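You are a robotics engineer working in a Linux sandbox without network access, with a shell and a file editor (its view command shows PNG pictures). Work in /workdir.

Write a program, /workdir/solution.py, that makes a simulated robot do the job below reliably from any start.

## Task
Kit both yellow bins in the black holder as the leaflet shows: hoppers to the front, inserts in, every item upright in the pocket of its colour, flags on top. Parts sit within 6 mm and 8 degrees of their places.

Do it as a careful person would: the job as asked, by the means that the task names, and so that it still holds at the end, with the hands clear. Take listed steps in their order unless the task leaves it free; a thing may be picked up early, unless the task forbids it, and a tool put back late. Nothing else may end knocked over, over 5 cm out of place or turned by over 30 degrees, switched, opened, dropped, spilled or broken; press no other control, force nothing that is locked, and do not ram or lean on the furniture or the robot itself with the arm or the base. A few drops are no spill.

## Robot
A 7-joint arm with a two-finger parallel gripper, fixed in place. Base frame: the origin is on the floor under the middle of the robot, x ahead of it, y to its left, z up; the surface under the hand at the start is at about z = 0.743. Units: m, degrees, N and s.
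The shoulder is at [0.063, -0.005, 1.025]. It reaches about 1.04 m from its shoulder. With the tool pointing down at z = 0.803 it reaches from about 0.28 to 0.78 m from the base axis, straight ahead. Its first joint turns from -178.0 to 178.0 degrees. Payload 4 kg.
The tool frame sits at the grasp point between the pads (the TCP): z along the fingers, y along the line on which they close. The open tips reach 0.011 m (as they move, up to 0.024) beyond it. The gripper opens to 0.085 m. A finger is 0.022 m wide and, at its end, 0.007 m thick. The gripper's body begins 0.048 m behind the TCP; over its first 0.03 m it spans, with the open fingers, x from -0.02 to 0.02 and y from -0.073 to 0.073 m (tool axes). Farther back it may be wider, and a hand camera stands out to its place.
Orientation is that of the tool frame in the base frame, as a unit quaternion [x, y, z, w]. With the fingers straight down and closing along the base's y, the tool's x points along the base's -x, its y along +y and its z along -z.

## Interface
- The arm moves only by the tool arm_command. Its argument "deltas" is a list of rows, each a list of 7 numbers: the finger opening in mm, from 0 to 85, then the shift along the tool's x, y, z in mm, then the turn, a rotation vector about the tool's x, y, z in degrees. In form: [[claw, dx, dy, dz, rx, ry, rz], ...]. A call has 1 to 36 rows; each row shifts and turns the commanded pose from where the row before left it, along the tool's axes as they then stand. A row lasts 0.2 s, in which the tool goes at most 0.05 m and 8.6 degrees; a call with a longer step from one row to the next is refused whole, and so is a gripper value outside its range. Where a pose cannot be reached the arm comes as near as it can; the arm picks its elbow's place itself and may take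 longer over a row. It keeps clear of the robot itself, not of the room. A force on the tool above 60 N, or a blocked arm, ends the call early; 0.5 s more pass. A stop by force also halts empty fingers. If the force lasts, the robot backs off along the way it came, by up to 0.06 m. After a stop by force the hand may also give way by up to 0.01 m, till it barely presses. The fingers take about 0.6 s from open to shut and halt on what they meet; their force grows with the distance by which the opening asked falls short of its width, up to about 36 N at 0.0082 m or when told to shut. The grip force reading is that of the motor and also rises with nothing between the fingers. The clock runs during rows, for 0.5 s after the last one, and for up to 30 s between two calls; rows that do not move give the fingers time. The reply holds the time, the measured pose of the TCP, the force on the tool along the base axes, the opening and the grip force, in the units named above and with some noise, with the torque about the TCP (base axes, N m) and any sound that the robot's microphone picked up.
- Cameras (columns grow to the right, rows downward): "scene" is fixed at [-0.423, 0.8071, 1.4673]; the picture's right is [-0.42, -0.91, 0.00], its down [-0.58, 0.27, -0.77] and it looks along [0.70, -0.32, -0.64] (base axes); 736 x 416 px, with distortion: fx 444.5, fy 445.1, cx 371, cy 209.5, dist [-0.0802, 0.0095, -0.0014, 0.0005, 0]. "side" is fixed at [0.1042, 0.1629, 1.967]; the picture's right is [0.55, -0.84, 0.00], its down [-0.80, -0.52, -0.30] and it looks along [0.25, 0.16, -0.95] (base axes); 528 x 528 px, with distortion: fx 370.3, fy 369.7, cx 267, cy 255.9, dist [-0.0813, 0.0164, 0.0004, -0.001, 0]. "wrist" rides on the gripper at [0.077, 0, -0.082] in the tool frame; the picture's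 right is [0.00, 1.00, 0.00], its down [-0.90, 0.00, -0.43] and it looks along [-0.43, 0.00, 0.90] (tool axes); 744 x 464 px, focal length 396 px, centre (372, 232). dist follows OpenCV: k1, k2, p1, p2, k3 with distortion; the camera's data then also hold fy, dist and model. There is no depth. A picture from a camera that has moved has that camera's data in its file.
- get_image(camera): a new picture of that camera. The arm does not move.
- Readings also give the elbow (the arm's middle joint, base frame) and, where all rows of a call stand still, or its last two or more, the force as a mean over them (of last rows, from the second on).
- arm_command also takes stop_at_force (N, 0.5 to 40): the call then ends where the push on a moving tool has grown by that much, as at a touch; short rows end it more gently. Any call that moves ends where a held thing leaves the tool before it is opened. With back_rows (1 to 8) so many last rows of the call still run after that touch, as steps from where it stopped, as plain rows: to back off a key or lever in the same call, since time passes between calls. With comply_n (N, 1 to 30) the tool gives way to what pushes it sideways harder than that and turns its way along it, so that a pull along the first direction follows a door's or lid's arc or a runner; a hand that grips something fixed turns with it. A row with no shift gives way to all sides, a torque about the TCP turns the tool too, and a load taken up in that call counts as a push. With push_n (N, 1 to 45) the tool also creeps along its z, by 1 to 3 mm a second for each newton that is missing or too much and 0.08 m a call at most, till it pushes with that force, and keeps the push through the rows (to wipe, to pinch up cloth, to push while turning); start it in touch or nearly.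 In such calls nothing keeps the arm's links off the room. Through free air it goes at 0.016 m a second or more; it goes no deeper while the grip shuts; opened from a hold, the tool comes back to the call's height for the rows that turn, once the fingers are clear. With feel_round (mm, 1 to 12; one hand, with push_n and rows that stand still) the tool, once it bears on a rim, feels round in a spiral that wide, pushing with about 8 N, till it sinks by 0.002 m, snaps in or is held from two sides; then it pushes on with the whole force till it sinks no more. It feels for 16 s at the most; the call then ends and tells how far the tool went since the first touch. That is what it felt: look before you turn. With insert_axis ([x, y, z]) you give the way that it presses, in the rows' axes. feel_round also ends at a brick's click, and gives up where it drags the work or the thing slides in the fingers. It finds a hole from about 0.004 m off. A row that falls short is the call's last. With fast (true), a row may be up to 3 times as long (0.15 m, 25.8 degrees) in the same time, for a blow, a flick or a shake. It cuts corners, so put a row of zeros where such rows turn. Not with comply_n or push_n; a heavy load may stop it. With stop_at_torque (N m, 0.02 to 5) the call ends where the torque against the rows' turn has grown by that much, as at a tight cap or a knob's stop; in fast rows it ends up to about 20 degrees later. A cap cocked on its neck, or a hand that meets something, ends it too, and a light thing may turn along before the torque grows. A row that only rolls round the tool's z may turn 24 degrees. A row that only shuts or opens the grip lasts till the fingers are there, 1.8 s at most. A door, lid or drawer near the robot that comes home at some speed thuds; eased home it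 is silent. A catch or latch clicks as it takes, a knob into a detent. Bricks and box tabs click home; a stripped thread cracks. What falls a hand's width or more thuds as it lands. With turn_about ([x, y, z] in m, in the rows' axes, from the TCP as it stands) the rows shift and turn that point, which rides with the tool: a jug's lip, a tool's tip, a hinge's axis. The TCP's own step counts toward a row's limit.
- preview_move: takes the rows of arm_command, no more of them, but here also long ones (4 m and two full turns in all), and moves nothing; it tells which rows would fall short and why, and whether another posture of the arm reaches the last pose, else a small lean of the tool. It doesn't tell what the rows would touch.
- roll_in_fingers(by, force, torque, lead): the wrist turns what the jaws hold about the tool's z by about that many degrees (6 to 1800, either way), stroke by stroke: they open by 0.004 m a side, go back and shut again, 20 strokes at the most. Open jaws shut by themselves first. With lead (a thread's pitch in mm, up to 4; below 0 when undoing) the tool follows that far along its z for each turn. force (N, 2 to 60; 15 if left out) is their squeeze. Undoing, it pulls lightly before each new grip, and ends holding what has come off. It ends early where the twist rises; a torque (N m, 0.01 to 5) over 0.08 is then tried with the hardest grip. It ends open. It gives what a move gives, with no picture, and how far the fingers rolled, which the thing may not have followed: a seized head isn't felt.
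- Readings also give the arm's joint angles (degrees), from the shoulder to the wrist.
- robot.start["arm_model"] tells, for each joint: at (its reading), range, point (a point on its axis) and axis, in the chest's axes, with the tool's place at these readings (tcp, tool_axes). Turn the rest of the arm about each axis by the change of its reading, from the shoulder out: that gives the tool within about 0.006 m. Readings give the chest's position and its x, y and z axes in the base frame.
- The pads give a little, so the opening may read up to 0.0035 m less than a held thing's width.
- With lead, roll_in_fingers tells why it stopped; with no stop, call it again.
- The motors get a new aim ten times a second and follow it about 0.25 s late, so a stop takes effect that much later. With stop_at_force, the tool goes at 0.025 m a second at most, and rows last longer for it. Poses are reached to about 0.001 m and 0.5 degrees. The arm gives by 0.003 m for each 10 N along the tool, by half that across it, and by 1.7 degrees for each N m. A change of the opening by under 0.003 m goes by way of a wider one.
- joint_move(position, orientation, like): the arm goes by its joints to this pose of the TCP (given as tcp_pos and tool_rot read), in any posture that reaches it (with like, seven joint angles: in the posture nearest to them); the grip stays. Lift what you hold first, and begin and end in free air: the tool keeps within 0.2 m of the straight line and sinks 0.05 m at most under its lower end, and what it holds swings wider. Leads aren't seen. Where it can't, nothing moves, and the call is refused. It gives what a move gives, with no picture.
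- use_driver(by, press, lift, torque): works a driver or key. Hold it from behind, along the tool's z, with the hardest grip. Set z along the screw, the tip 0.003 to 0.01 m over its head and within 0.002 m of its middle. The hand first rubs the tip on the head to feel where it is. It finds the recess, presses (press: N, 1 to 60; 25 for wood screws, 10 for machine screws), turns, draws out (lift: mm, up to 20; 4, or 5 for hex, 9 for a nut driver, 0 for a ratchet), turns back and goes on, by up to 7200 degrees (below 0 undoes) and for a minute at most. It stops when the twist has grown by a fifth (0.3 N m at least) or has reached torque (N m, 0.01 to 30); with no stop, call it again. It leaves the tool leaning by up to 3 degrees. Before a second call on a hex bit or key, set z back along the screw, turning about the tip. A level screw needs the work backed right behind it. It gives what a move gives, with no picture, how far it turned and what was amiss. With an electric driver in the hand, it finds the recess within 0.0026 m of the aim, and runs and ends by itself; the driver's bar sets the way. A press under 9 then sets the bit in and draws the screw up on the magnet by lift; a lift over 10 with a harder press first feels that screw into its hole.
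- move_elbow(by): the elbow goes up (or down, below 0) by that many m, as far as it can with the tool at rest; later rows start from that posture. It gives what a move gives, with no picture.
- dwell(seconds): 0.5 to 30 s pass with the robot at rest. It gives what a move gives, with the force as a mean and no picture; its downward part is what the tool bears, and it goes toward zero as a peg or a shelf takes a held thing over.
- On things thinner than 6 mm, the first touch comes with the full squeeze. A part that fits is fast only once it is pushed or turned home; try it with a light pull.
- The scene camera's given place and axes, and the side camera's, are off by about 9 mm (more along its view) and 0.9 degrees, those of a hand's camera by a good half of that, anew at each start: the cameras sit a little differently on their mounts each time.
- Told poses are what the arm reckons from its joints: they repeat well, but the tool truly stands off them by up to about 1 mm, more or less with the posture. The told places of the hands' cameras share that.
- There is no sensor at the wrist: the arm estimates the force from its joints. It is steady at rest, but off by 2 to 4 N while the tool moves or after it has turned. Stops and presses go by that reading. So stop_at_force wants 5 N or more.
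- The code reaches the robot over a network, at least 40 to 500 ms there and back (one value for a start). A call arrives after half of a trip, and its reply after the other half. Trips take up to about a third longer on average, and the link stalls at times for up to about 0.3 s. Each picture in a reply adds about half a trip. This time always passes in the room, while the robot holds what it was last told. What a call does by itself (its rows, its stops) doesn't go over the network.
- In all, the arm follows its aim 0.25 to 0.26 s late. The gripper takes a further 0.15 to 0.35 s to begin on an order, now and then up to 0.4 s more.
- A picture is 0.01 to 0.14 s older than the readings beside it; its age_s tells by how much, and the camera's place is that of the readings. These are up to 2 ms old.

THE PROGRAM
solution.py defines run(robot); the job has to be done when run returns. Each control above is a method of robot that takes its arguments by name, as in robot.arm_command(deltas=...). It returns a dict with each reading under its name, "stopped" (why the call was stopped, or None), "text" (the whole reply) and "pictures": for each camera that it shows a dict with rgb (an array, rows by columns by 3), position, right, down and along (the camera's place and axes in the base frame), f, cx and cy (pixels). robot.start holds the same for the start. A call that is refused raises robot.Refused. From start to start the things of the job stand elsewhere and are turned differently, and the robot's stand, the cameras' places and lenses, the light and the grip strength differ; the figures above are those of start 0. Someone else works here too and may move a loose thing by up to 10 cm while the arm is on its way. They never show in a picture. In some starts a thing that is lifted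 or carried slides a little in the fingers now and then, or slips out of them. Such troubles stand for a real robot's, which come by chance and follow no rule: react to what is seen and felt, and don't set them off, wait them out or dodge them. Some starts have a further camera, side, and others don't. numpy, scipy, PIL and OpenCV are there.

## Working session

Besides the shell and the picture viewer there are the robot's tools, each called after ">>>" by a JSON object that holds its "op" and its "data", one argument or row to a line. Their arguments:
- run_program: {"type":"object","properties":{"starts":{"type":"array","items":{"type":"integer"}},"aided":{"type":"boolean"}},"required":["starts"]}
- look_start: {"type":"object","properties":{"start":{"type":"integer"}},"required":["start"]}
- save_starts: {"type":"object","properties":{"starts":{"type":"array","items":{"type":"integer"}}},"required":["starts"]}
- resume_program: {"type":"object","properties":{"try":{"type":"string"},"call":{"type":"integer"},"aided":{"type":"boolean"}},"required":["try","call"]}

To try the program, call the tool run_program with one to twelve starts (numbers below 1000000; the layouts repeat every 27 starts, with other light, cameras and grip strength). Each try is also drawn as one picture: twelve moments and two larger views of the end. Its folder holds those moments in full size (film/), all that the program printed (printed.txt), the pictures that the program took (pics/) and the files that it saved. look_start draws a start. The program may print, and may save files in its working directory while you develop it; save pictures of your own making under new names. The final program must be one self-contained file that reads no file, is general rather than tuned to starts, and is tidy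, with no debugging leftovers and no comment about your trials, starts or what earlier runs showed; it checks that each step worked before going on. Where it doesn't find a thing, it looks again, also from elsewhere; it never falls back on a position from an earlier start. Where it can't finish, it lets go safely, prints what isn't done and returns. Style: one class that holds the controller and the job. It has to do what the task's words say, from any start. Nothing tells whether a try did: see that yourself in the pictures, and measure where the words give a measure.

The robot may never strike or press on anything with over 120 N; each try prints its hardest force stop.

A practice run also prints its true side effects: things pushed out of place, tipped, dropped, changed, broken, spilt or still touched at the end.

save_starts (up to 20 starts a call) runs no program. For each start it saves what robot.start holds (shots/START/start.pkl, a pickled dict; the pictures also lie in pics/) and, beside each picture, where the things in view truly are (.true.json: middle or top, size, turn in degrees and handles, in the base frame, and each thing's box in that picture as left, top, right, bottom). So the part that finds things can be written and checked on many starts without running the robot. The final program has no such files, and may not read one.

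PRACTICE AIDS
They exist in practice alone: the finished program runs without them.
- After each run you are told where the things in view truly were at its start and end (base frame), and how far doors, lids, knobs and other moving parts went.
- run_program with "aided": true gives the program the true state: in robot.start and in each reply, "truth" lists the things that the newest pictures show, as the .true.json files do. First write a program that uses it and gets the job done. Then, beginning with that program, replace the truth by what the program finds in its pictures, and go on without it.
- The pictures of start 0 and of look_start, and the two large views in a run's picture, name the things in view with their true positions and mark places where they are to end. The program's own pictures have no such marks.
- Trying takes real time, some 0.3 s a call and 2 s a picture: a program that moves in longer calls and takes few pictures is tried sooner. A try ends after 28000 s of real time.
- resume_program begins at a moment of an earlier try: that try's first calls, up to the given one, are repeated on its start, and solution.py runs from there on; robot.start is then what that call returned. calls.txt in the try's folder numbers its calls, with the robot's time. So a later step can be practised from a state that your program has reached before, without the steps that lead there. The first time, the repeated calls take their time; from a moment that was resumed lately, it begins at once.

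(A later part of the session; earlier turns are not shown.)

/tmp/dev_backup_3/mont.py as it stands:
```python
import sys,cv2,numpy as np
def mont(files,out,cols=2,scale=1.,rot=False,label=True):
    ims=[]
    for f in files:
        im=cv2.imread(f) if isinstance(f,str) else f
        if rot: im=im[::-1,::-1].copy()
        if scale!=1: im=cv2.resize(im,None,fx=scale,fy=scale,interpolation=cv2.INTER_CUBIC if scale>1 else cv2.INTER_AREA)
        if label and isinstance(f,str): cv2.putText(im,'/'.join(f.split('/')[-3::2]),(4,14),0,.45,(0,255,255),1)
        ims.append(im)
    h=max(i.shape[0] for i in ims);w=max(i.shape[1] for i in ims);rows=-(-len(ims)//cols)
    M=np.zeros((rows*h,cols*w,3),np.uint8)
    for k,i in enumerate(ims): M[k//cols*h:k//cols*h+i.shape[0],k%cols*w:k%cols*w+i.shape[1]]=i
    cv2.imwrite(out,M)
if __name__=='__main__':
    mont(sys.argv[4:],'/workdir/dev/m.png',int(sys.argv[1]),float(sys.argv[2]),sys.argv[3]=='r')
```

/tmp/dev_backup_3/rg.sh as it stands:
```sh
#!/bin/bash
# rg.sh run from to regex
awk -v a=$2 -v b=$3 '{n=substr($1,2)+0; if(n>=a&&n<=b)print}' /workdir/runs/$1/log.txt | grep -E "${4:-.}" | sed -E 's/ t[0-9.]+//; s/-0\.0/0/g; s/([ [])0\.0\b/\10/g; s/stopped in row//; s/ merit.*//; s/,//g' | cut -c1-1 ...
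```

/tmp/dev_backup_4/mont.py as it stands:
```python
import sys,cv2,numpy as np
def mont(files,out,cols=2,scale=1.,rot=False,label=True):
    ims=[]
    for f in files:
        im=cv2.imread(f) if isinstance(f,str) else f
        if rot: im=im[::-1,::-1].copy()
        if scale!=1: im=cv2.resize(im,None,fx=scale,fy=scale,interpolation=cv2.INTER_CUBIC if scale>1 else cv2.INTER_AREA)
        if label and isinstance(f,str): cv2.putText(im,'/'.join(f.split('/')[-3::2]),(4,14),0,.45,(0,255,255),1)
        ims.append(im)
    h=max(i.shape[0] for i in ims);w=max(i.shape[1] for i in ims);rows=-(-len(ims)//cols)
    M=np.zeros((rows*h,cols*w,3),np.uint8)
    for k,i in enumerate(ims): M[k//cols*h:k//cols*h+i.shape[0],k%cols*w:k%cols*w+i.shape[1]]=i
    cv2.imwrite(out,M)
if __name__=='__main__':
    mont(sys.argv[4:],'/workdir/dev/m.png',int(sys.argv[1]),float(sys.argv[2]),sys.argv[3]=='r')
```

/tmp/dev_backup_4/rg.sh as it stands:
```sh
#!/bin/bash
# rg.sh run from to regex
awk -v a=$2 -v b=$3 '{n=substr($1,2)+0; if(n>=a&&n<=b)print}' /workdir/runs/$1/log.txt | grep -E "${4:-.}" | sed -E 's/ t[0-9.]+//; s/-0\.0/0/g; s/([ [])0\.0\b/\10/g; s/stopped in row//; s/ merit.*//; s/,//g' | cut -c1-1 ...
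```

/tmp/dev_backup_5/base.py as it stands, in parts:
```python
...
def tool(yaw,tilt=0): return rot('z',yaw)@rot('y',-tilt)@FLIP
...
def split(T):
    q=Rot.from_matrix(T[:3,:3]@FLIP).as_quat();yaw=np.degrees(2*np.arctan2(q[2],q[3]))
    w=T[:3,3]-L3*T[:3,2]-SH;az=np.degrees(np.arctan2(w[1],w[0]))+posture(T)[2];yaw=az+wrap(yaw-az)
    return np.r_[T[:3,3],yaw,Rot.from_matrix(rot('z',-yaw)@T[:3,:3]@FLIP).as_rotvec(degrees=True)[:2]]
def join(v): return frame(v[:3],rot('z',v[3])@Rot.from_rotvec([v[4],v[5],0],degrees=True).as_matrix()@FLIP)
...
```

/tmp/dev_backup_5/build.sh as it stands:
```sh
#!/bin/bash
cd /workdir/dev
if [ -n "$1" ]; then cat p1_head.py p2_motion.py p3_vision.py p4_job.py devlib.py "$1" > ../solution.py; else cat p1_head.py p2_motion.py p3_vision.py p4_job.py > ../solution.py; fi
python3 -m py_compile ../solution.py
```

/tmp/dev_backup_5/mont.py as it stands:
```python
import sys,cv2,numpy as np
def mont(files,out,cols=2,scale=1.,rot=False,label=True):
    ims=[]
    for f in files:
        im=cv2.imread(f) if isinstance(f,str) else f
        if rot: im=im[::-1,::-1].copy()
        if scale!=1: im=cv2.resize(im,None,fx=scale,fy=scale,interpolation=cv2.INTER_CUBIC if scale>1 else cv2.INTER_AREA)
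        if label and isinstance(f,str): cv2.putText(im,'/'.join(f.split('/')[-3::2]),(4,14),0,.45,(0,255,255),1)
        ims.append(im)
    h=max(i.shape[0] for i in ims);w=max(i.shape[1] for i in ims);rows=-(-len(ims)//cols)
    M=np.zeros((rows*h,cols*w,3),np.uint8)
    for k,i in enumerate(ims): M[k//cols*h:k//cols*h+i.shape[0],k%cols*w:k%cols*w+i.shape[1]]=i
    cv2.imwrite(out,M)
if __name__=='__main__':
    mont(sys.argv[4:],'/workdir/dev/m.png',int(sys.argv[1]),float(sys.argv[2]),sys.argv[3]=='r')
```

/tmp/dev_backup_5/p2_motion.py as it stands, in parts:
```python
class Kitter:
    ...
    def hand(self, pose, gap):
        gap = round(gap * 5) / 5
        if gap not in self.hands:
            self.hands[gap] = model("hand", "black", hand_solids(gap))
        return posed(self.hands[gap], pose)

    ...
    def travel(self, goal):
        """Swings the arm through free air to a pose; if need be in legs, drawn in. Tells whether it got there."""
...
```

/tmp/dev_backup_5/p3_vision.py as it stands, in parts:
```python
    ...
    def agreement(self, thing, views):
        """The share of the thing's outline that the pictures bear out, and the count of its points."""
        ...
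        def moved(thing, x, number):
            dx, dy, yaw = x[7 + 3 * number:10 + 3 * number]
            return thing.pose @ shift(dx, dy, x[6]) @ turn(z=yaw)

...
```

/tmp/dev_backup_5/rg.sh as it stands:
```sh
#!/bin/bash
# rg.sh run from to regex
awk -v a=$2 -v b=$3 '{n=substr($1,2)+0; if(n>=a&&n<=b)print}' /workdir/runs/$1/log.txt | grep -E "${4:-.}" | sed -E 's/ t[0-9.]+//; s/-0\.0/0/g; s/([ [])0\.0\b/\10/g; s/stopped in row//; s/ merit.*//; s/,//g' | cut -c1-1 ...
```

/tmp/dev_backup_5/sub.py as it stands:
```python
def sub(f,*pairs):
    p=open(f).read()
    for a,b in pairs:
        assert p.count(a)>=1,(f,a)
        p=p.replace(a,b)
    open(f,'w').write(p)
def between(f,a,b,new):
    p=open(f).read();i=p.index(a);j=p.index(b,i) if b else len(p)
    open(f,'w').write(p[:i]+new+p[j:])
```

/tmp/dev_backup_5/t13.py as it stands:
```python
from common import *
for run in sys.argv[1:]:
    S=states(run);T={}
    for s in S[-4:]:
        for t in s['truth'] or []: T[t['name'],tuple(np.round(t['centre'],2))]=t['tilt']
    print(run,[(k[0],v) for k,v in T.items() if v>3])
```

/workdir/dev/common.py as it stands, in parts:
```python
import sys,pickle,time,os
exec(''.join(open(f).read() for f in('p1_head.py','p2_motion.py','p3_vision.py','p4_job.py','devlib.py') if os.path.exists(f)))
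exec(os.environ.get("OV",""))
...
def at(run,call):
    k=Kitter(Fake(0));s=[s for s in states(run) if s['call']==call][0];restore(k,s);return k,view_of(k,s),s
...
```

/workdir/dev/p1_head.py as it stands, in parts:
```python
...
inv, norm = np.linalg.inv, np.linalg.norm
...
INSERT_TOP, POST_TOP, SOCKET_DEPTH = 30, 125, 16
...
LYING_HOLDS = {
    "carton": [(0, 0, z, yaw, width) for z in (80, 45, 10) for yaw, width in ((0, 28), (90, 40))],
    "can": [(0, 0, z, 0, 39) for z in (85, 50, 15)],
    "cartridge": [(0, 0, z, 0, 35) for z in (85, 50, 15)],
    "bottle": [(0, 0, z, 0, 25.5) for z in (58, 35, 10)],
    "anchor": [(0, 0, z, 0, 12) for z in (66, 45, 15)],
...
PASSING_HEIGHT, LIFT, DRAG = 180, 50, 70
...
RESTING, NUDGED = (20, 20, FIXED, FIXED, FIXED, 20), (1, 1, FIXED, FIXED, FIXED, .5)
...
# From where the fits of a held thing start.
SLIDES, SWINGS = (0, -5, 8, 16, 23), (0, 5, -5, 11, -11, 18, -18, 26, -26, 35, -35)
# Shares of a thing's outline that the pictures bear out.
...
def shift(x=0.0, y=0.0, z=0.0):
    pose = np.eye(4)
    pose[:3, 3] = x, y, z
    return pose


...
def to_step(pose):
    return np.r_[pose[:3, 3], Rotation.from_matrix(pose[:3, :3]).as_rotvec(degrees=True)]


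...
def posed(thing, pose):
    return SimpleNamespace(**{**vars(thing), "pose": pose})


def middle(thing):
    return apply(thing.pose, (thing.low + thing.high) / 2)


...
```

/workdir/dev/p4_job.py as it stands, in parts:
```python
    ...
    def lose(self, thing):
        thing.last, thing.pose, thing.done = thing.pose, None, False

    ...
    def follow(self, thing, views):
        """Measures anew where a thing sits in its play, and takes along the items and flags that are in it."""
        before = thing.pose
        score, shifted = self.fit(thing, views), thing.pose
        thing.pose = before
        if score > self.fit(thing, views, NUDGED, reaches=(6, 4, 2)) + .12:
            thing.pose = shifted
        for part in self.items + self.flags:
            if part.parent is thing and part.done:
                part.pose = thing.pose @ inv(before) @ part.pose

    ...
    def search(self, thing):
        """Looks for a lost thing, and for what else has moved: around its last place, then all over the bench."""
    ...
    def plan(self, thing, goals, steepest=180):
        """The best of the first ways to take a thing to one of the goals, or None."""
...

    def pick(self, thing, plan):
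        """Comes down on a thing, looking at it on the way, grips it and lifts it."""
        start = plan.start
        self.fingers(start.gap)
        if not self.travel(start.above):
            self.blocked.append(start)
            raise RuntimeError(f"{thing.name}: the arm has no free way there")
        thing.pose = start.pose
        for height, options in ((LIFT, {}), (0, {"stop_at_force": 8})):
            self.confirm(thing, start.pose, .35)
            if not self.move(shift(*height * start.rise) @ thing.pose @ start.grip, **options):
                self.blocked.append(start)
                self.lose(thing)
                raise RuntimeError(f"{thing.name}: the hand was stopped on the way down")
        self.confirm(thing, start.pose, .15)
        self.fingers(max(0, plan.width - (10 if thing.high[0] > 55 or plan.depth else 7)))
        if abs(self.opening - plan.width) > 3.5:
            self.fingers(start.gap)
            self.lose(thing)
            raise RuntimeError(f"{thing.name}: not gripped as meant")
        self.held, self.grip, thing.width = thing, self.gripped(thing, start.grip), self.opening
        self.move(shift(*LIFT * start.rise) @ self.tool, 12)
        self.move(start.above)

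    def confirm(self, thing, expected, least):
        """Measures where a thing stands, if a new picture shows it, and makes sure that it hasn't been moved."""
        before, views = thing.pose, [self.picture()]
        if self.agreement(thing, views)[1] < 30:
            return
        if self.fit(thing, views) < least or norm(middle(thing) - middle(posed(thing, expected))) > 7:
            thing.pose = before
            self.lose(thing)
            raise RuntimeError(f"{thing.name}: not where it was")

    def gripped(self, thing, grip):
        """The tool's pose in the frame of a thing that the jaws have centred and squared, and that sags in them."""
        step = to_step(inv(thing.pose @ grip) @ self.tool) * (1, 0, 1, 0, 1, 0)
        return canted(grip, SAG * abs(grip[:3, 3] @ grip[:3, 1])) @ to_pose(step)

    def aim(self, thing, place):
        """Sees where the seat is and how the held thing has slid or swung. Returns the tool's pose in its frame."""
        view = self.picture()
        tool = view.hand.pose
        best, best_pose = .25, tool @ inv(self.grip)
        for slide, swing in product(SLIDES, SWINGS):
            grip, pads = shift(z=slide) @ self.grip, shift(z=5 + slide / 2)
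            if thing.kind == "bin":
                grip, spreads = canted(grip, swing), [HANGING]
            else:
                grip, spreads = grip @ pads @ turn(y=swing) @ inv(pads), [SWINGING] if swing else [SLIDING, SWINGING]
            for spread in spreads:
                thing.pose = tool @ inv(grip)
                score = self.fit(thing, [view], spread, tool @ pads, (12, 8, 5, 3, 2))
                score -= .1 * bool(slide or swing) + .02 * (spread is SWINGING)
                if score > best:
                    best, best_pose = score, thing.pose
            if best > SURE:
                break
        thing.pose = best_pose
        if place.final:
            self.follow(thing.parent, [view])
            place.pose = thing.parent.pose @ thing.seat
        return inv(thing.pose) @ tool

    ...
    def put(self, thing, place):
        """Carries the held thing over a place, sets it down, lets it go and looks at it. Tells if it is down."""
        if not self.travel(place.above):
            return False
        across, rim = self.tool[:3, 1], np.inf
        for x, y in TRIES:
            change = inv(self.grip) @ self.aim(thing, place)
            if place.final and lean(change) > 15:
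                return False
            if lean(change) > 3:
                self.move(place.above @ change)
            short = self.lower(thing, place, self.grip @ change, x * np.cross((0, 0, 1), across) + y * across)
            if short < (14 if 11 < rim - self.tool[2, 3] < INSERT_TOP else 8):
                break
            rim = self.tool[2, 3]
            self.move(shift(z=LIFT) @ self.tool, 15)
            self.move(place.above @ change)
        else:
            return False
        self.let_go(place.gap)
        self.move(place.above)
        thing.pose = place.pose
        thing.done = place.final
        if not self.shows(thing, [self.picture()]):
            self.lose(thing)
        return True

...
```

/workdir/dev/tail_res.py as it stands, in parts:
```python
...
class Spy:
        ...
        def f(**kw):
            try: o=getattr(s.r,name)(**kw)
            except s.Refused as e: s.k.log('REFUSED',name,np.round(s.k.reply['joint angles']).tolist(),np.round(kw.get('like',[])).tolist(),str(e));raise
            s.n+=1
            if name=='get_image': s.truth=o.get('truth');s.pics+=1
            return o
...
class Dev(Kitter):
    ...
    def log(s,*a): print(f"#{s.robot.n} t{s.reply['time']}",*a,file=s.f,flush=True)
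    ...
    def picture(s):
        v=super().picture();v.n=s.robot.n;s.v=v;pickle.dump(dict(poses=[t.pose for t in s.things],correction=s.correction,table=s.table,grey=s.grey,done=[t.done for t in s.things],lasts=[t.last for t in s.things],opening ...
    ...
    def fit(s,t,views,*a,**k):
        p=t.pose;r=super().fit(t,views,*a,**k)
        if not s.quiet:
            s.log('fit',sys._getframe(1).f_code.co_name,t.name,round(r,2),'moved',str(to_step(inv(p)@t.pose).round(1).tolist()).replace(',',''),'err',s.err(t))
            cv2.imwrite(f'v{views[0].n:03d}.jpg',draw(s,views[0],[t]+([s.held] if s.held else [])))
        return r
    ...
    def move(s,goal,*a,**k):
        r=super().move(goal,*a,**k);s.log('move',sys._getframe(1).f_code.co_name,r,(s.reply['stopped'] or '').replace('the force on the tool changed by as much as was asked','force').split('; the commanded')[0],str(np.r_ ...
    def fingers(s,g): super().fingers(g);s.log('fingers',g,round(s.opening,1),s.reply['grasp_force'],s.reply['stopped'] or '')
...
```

```bash
cd /workdir/dev; ./rg.sh 026_start59 66 70 ; ./rg.sh 026_start59 135 260 'PICK|aim|lower False|SAY|SOUND|fit (confirm|shows|locate) yellow|find yellow' | head -36; R=../runs/026_start59; python3 mont.py 2 1 n $R/v057.jpg $R/v059.jpg $R/v070.jpg $R/v091.jpg $R/v093.jpg $R/v099.jpg
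```

```text
#66 move lower True  [-0.3 0.1 2.4 0.3 0.1 -0.1] F [-0.6 -0.9 1.8] 14.4
#67 fingers 21.5 21.8 0.1 
#68 move let_go True  [-1.3 -0.6 -1.8 0 0 0] F [0.8 -0.3 -2.0] 21.8
#69 move put True  [-0.3 0.6 -0.7 0 0.3 0] F [0.3 -0.6 -0.7] 21.8
#70 fit shows yellow bin 0.08 moved [0 -0.2 0 0 0 0] err [5.1 4.5 0.4 2.7 0 0]
#70 LOSE put yellow bin [5.1 4.5 0.4 2.7 0 0]
#136 aim yellow bin 0.59 moved [-0.4 2.8 0.7 1.2 0.4 -0.2] err [-3.9 -3.8 0.7 -0.1 0.6 2.0]
#138 move lower False  10: force [0.9 -0.8 8.1 0.2 0.9 -0.1] F [1.7 -0.4 -1.2] 11.2
#142 fit shows yellow bin 0.4 moved [1.5 0 0 0 0 0.1] err [-7.6 -7.4 -5.6 0.1 0 3.0]
#151 fit shows yellow bin 0.67 moved [0 0 0 0 0 0] err [-0.3 -1.0 0.4 0.3 0 0]
#151 fit locate yellow bin 0.28 moved [0.7 0.4 0 0 0 -0.5] err [-6.9 -7.5 -5.6 -0.4 0 3.0]
#151 fit shows yellow bin 0.28 moved [0.1 0.1 0 0 0 0] err [-6.7 -7.5 -5.6 -0.4 0 3.0]
#151 find yellow bin None 
#151 find yellow bin 0.68 [-1.0 -0.8 -0.2 0.2 3.4 3.0]
#151 PICK yellow bin tilt 0 at [ 66. -12.] w 11 depth 0 cant 0 z 119 lean 3 final True
#154 fit confirm yellow bin 0.48 moved [0 -1.5 0.1 0 0 -0.1] err [-2.1 -1.9 -0.2 0.1 3.4 3.0]
#156 fit confirm yellow bin 0.69 moved [0.2 2.1 -0.1 0 0 0] err [-0.4 -0.5 -0.2 0.1 3.4 3.0]
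#158 fit confirm yellow bin 0.6 moved [-0.1 -7.5 0.4 0 0 0] err [-5.8 -5.7 -0.2 0.1 3.4 3.0]
#163 aim yellow bin 0.55 moved [0.4 4.7 0.1 1.9 -0.1 -0.3] err [-4.7 -4.4 -0.4 0 2.5 1.0]
#165 aim yellow bin 0.54 moved [0.8 4.7 -0.1 1.8 -0.2 -0.4] err [-4.5 -4.2 0 -0.2 0.5 2.0]
#167 move lower False  10: force [0.2 -0.1 7.7 0.2 0.6 0.1] F [-0.3 -0.6 2.1] 11.2
#171 fit shows yellow bin 0.4 moved [0.1 0 0 0 0 0] err [-7.5 -7.5 -5.6 0 0 3.0]
#180 fit shows yellow bin 0.68 moved [0 0 0 0 0 0] err [-0.5 -1.0 0.4 0.3 0 0]
#180 fit locate yellow bin 0.29 moved [0.6 0.6 0 0 0 -0.5] err [-6.7 -7.4 -5.6 -0.5 0 3.0]
#180 fit shows yellow bin 0.28 moved [0.1 0 0 0 0 0] err [-6.6 -7.5 -5.6 -0.5 0 3.0]
#180 find yellow bin None 
#180 find yellow bin 0.68 [-0.9 -0.8 -0.1 0.1 3.4 3.0]
#180 PICK yellow bin tilt 0 at [ 66. -12.] w 11 depth 0 cant 0 z 119 lean 3 final True
#183 fit confirm yellow bin 0.48 moved [0 1.0 -0.1 0 0 -0.1] err [-0.2 -0.1 -0.1 0 3.4 3.0]
#185 fit confirm yellow bin 0.7 moved [0.2 -0.5 0 0 0 0] err [-0.4 -0.6 -0.1 0 3.4 3.0]
#187 fit confirm yellow bin 0.6 moved [-0.1 -11.2 0.7 0 0 0] err [-8.4 -8.4 -0.1 0 3.4 3.0]
#187 SAY yellow bin: not where it was
#197 fit shows yellow bin 0.66 moved [0 0 0 0 0 0] err [-0.5 -1.2 0.4 0.4 0 0]
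#197 fit locate yellow bin 0.69 moved [-0.2 -0.4 0 0 0 0.1] err [-0.8 -0.8 -0.1 0.1 3.4 3.0]
#197 find yellow bin 0.79 [-0.8 -0.8 -0.1 0.1 3.4 3.0]
#197 PICK yellow bin tilt 0 at [ 66. -12.] w 11 depth 0 cant 0 z 119 lean 3 final True
#200 fit confirm yellow bin 0.48 moved [0 1.0 -0.1 0 0 -0.1] err [-0.1 0 -0.1 0 3.4 3.0]
#202 fit confirm yellow bin 0.67 moved [-0.1 -0.8 0 0 0 0] err [-0.8 -0.6 -0.1 0 3.4 3.0]
#204 fit confirm yellow bin 0.61 moved [0.3 -8.7 0.5 0 0 0] err [-6.7 -6.9 -0.1 0 3.4 3.0]
#204 SAY yellow bin: not where it was
#214 fit shows yellow bin 0.65 moved [0 0 0 0 0 0] err [-0.5 -1.4 0.4 0.3 0 0]
#214 fit locate yellow bin 0.69 moved [0.1 -0.2 0 0 0 0.1] err [-0.8 -0.8 -0.1 0.1 3.4 3.0]
```

View /workdir/dev/m.png

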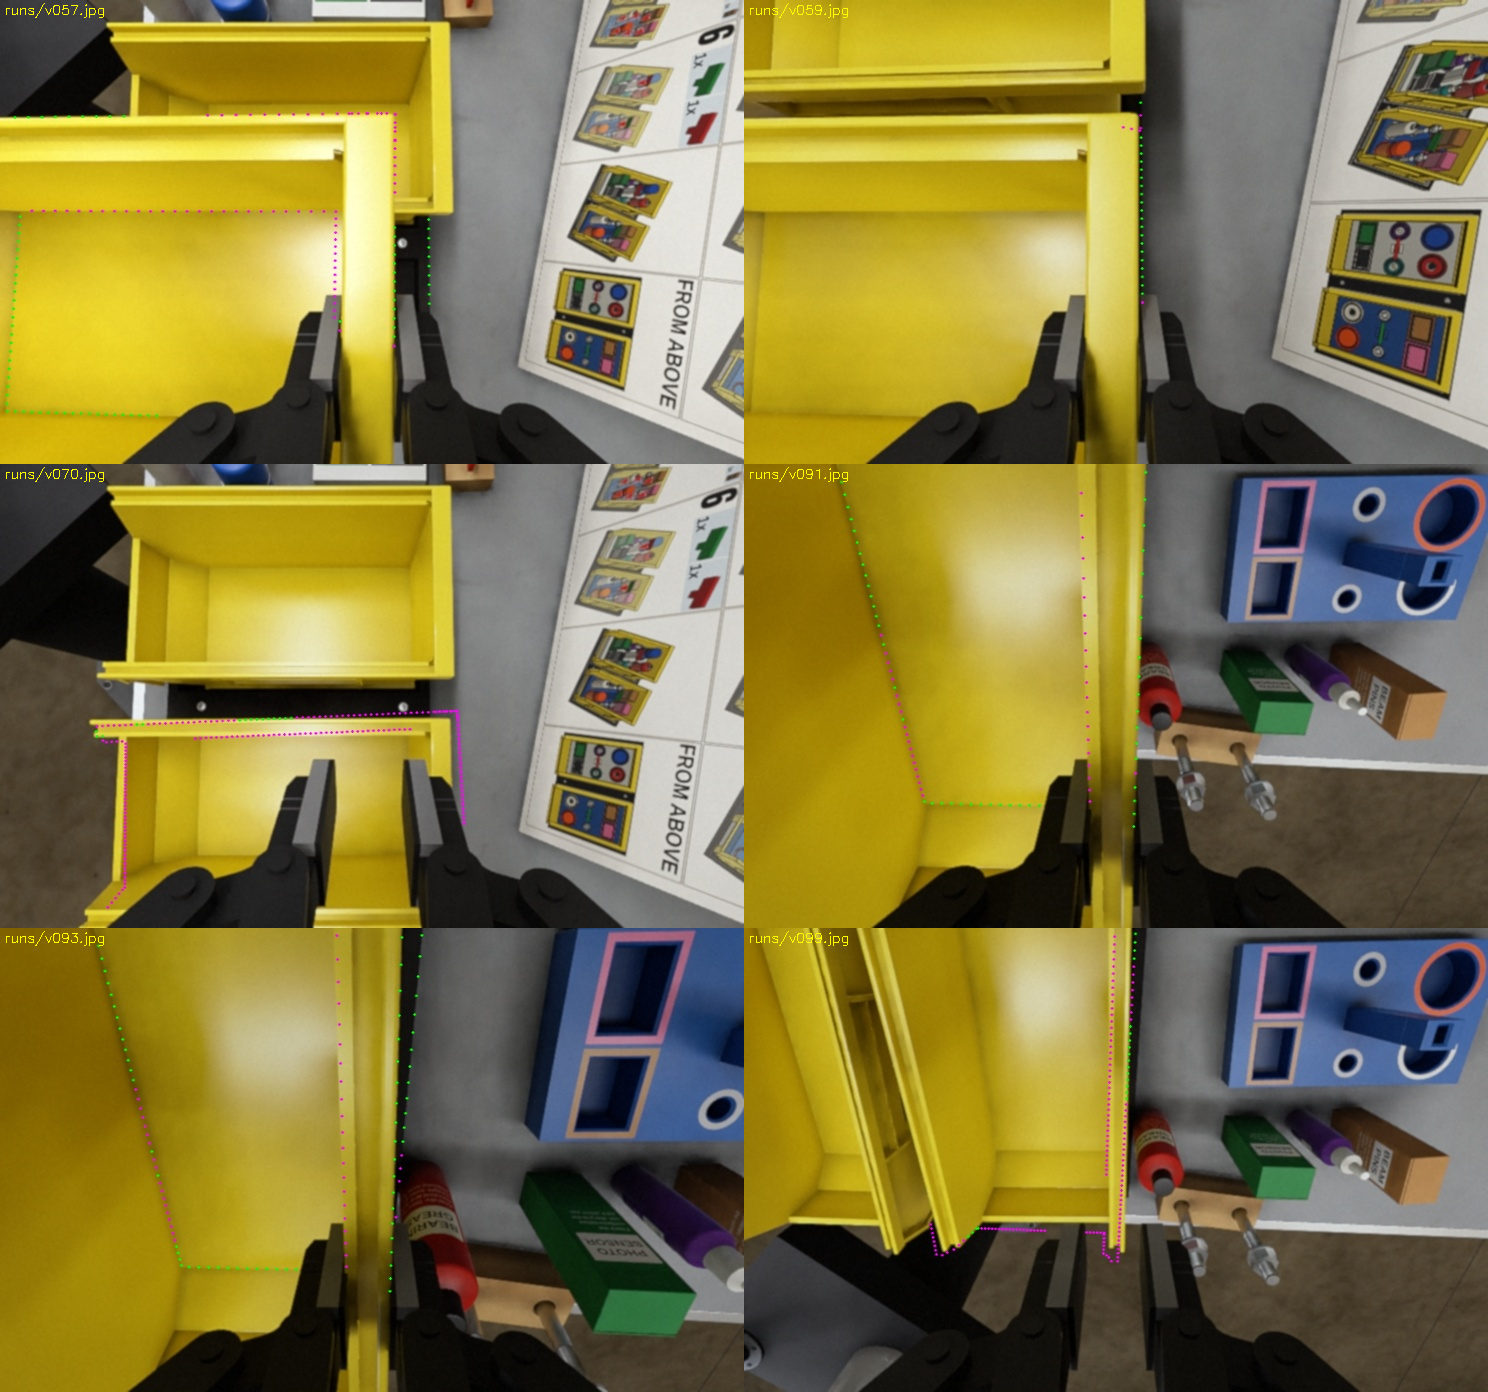

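```bash
cd /workdir/dev; python3 - <<'E'
from sub import *
between('p4_job.py','    def pick(self, thing, plan):','    def gripped(self','''    def pick(self, thing, plan):
        """Comes down on a thing, looking at it on the way, grips it and lifts it. A hold that fails stays blocked."""
        start = plan.start
        self.blocked.append(start)
        self.fingers(start.gap)
        if not self.travel(start.above):
            raise RuntimeError(f"{thing.name}: the arm has no free way there")
        thing.pose = start.pose
        for height, options in ((LIFT, {}), (0, {"stop_at_force": 8})):
            self.confirm(thing, start.pose, RESTING, .35)
            if not self.move(shift(*height * start.rise) @ thing.pose @ start.grip, **options):
                self.lose(thing)
                raise RuntimeError(f"{thing.name}: the hand was stopped on the way down")
        self.confirm(thing, start.pose, NUDGED, .15)
        self.fingers(max(0, plan.width - (10 if thing.high[0] > 55 or plan.depth else 7)))
        if abs(self.opening - plan.width) > 3.5:
            self.fingers(start.gap)
            self.lose(thing)
            raise RuntimeError(f"{thing.name}: not gripped as meant")
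        self.blocked.pop()
        self.held, self.grip, thing.width = thing, self.gripped(thing, start.grip), self.opening
        self.move(shift(*LIFT * start.rise) @ self.tool, 12)
        self.move(start.above)

    def confirm(self, thing, expected, spread, least):
        """Measures where a thing stands, if a new picture shows it, and makes sure that it hasn't been moved."""
        before, views = thing.pose, [self.picture()]
        if self.agreement(thing, views)[1] < 30:
            return
        if self.fit(thing, views, spread) < least or norm(middle(thing) - middle(posed(thing, expected))) > 7:
            thing.pose = before
            self.lose(thing)
            raise RuntimeError(f"{thing.name}: not where it was")

''')
sub('p4_job.py',
("for slide, swing in product(SLIDES, SWINGS):","for slide, swing in product(SLIDES, SWINGS + (WIDE_SWINGS if thing.kind in LYING_HOLDS else ())):"),
('''        if place.final:
            self.follow(''','''        if place.final and thing.parent is not self.holder:
            self.follow('''),
('''        score, shifted = self.fit(thing, views), thing.pose
        thing.pose = before
        if score > self.fit(thing, views, NUDGED, reaches=(6, 4, 2)) + .12:
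''','''        self.fit(thing, views)
        (score, count), shifted, thing.pose = self.agreement(thing, views), thing.pose, before
        if score > max(.4, self.fit(thing, views, NUDGED, reaches=(6, 4, 2)) + .12) and count > 80:
'''))
sub('p1_head.py',("SLIDES, SWINGS = (0, -5, 8, 16, 23), (0, 5, -5, 11, -11, 18, -18, 26, -26, 35, -35)","SLIDES, SWINGS, WIDE_SWINGS = (0, -5, 8, 16, 23), (0, 5, -5, 11, -11, 18, -18), (26, -26, 35, -35)"))
E
cat > t32.py <<'E'
# aims with a notable change, and parents' errors, from logs
import sys,re
for run in sys.argv[1:]:
    for l in open(f'../runs/{run}/log.txt'):
        if ' aim ' in l:
            v=[float(x) for x in re.search(r'moved \[(.*?)\]',l).group(1).split()]
            if max(map(abs,v))>3.2: print(run,l.split()[0],l.split(' aim ')[1].strip().replace('-0.0','0').replace('0.0','0'))
        if 'lower False' in l and float(re.search(r'\[(.*?)\]',l).group(1).split()[2])>9: print(run,l.split()[0],'MISS',re.search(r'\[(.*?)\]',l).group(1).split()[2])
E
python3 t32.py 026_start5{4,5,6,7,8} 026_start6{0,1}; for r in 54 55 56 57 58 60 61; do python3 t13.py 026_start$r; done | cut -c1-150
```

```text
026_start54 #52 yellow bin 0.8 moved [1.8 1.5 3.8 0.4 -0.9 -0.1] err [1.8 1.3 2.9 -0.5 2.7 2.0]
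026_start55 #52 yellow bin 0.78 moved [-1.3 -4.0 -2.1 -2.2 0.4 0.2] err [-0.5 1.1 1.5 -0.1 3.3 3.0]
026_start55 #54 yellow bin 0.77 moved [-1.3 -4.1 -2.1 -2.2 0.5 0.2] err [-0.4 1.3 2.0 0 0.2 0]
026_start56 #111 white insert 0.99 moved [-0.1 0.2 -5.1 0 0 0] err [-1.0 -1.1 -0.3 -0.5 0.3 0]
026_start56 #113 white insert 0.99 moved [-0.1 0.2 -5.1 0 0.1 0] err [-1.5 -1.8 -0.7 -0.4 0.3 0]
026_start56 #230 green carton 0.95 moved [-1.2 0.1 -3.9 0 0 0] err [-0.4 -1.1 -0.7 -0.6 0.3 0]
026_start56 #232 green carton 0.89 moved [-1.0 0.1 -3.9 0.1 0 0] err [-1.3 -1.5 -0.3 -0.3 0 0]
026_start56 #349 brown carton 0.93 moved [-0.5 0.1 -5.1 0.1 0 0] err [-1.0 -1.5 -0.2 0.4 0.2 0]
026_start56 #373 MISS 11.2
026_start58 #114 white insert 0.99 moved [0.1 0.3 -6.3 0 0 0] err [0.7 0.1 -0.4 0.1 0.2 0]
026_start58 #394 MISS 17.1
026_start60 #243 black carton 0.88 moved [21.2 0 0.3 0 -10.6 0] err [7.8 -7.9 -0.6 0.3 10.7 0]
026_start60 #245 MISS 60.6
026_start60 #252 MISS 26.0
026_start61 #154 blue insert 0.99 moved [0.8 0.1 -6.9 0 0 0] err [-0.7 -0.6 0.4 0.2 0.2 0]
026_start61 #156 blue insert 0.99 moved [0.8 0.1 -6.8 0.1 0 0] err [-0.6 -0.7 0.3 -0.3 0.4 0]
026_start61 #158 MISS 9.1
026_start54 []
026_start55 []
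026_start56 []
026_start57 []
026_start58 []
026_start60 []
026_start61 []
```

```bash
cd /workdir/dev; ./rg.sh 026_start60 231 262 'PICK|aim|lower False|confirm'; ./rg.sh 026_start56 356 380 'PICK|aim|lower False'; ./rg.sh 026_start58 378 405 'PICK|aim|lower False'; python3 - <<'E'
import cv2,os
F=[]
for r,n in (('60',243),('60',248),('60',250),('56',371),('58',390),('58',392)):
    im=cv2.imread(f'../runs/026_start{r}/v{n}.jpg')[90:440,220:530];F.append(f'/tmp/c{n}.png');cv2.imwrite(F[-1],cv2.resize(im,None,fx=1.5,fy=1.5,interpolation=cv2.INTER_CUBIC))
os.system('python3 mont.py 3 1 n '+' '.join(F))
E
```

```text
#233 fit confirm black carton 0.92 moved [-0.7 0.3 0 0 0 1.1] err [1.3 -0.2 0.2 0.2 0 0]
#235 fit confirm black carton 0.96 moved [-0.2 0 0 0 0 0.1] err [1.4 -0.4 0.2 0.3 0 0]
#237 fit confirm black carton 0.96 moved [0.1 0 0 0 0 0] err [1.3 -0.3 0.2 0.3 0 0]
#243 aim black carton 0.88 moved [21.2 0 0.3 0 -10.6 0] err [7.8 -7.9 -0.6 0.3 10.7 0]
#245 move lower False  3: force [0.5 -0.5 60.6 -0.5 -0.1 -0.1] F [0.8 -0.9 -1.7] 27.9
#248 aim black carton 0.91 moved [0.8 0 -1.0 0 0 0] err [1.6 -2.0 -0.9 0.1 10.5 12.0]
#250 aim black carton 0.9 moved [0.8 0 -0.9 0 0 0] err [2.0 -1.3 -0.7 0.4 0.2 2.0]
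#252 move lower False  6: force [0 0.1 26.0 0.3 0.3 0.1] F [-0.5 0.1 -2.7] 27.9
#255 aim black carton 0.9 moved [1.1 0 -1.5 0 0 0.1] err [3.1 -3.0 -1.9 -0.5 0.3 3.0]
#257 aim black carton 0.93 moved [1.1 0 -0.7 0 0 0.1] err [3.0 -2.4 -1.2 0.2 0.1 3.0]
#357 PICK pink carton tilt 0 at [0. 0.] w 28 depth 0 cant 0 z 111 lean 0 final True
#369 aim pink carton 0.81 moved [0.9 0.1 -1.3 0.1 0 0] err [-0.9 -1.4 2.7 -0.5 0.1 0]
#371 aim pink carton 0.84 moved [0.8 0 -1.4 0 0 0] err [-1.1 -1.5 8.0 0.1 0.4 1.0]
#373 move lower False  10: force [0.7 0.3 11.2 0 0.5 -0.2] F [-0.7 -0.5 0.5] 27.9
#377 PICK red flag tilt 0 at [0. 0.] w 6 depth 0 cant 0 z 50 lean 0 final True
#378 PICK red flag tilt 10 at [ 2. -0.] w 6 depth 0 cant 0 z 51 lean 0 final True
#390 aim red flag 0.91 moved [-0.1 -0.1 0.6 0 0 0] err [0.9 0.1 1.3 0.2 0.1 0]
#392 aim red flag 0.87 moved [-0.1 0 0.6 0 0 0] err [0.2 0.2 1.0 0.2 0.1 0]
#394 move lower False  8: force [0.1 0.4 17.1 0.2 -0.2 0.1] F [-1.0 0.2 -1.2] 6.0
#397 aim red flag 0.83 moved [0 0 0.5 0 0 0] err [0.5 0.5 0.6 0.2 0.1 0]
#399 aim red flag 0.87 moved [-0.1 0 0.5 0 0 0] err [0.4 0.2 1.1 0.2 0.1 0]
#405 PICK green flag tilt 20 at [-5.  0.] w 6 depth 0 cant 0 z 52 lean 0 final True
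```

View /workdir/dev/m.png

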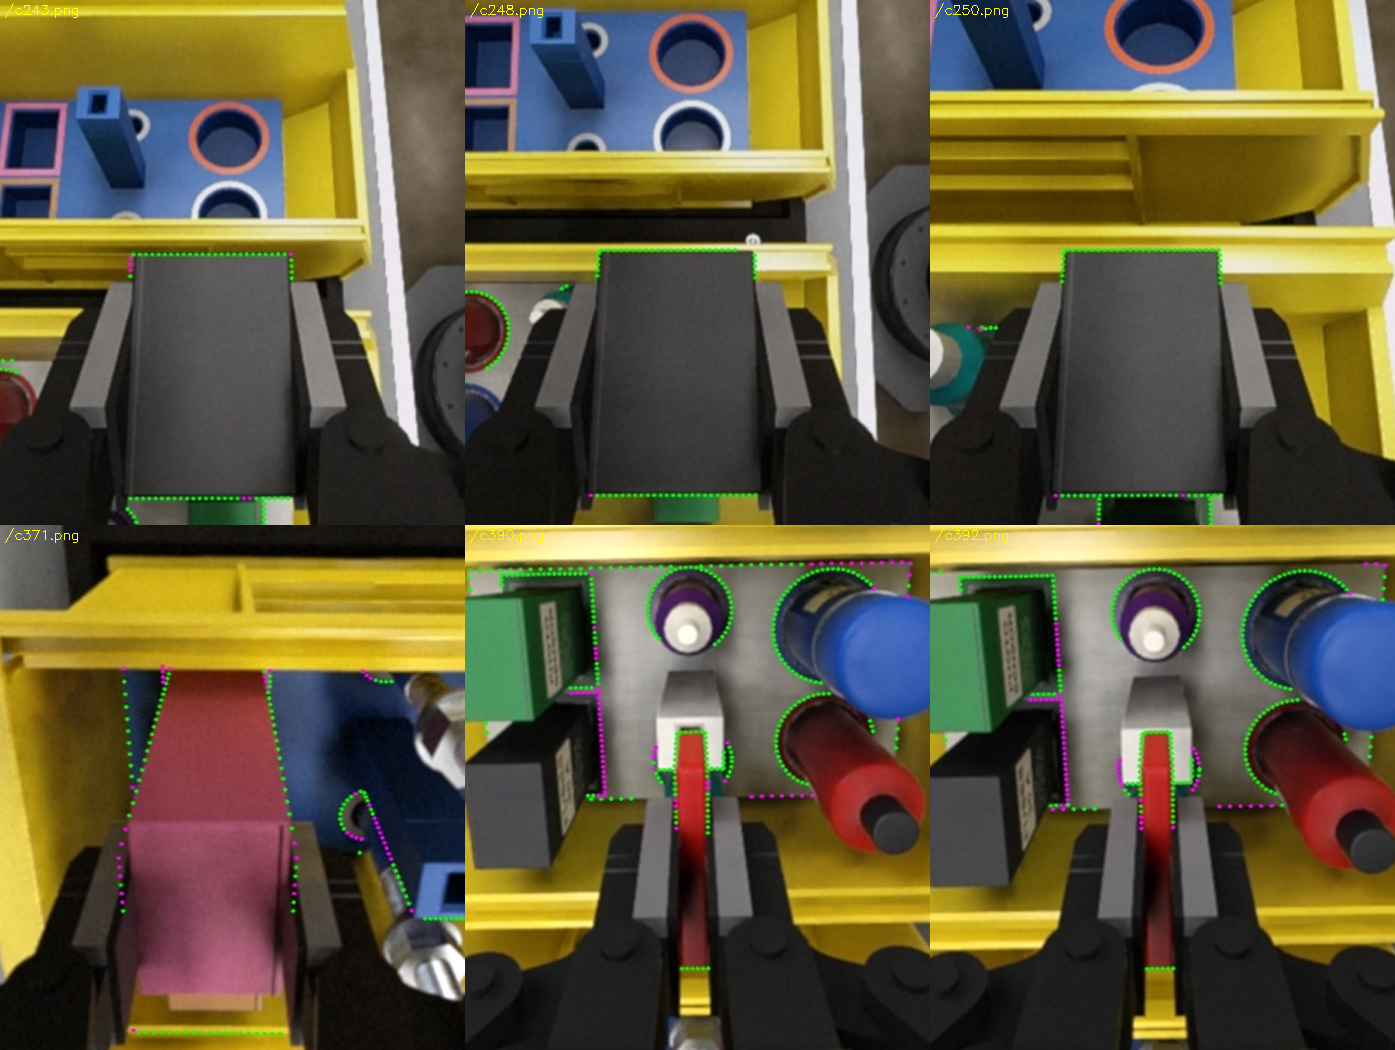

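```bash
cd /workdir/dev; cat > t33.py <<'E'
from common import *
for a in sys.argv[1:]:
    run,c=a.split(':');k,v,s=at(run,int(c));t=k.held;k.picture=lambda:v;f=k.fit;R=[]
    def fit(t,*a,**kw):
        r=f(t,*a,**kw);R.append((round(r,2),to_step(k.grip@inv(v.hand.pose)@t.pose).round(1)[[0,2,4]].tolist()));return min(r,.7)
    k.fit=fit;k.aim(t,SimpleNamespace(final=False));print(a,R[:4],'...',sorted(R)[::-1][:5])
E
python3 t33.py 026_start60:243 026_start56:371 026_start56:369 | sed 's/np.float64//g'
```

```text
026_start60:243 [((0.68), [-0.2, -0.5, 0.0]), ((0.68), [-0.4, -0.5, 0.1]), ((0.71), [-9.8, 0.8, 4.8]), ((0.69), [8.5, -0.5, -4.3])] ... [((0.88), [21.2, 0.3, -10.6]), ((0.83), [30.7, 3.5, -15.6]), ((0.8), [-8.1, 6.1, 4.5]), ((0.8), [-61.6, 23.1, 34.9]), ((0.78), [1.0, 4.8, 0.0])]
026_start56:371 [((0.84), [0.8, -1.4, 0.0]), ((0.81), [0.5, -1.4, 0.1]), ((0.81), [-2.4, 3.3, 1.7]), ((0.84), [8.2, -0.8, -4.4])] ... [((0.93), [6.1, -9.8, -3.1]), ((0.91), [0.8, -10.2, 0.0]), ((0.91), [0.3, -10.2, 0.3]), ((0.89), [-3.8, -11.1, 2.2]), ((0.84), [8.2, -0.8, -4.4])]
026_start56:369 [((0.81), [0.9, -1.3, -0.0]), ((0.81), [1.1, -1.5, -0.1]), ((0.72), [-0.8, -1.6, 0.9]), ((0.82), [1.4, -0.7, -0.6])] ... [((0.94), [-0.0, -5.2, 0.0]), ((0.94), [-0.1, -5.1, 0.2]), ((0.9), [2.4, -5.1, -1.5]), ((0.88), [-1.4, -5.0, 1.0]), ((0.85), [3.5, 5.8, -2.2])]
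```

```bash
cd /workdir/dev; python3 - <<'E'
from sub import *
sub('p4_job.py',
('''            if short < (14 if 11 < rim - self.tool[2, 3] < INSERT_TOP else 8):
''','''            sunk = 11 < rim - self.tool[2, 3] < INSERT_TOP
            if short < (8 if thing.kind in ("bin", "flag") else 15) + 6 * sunk:
'''))
E
./build.sh tail_log.py
```

```text
(no output)
```

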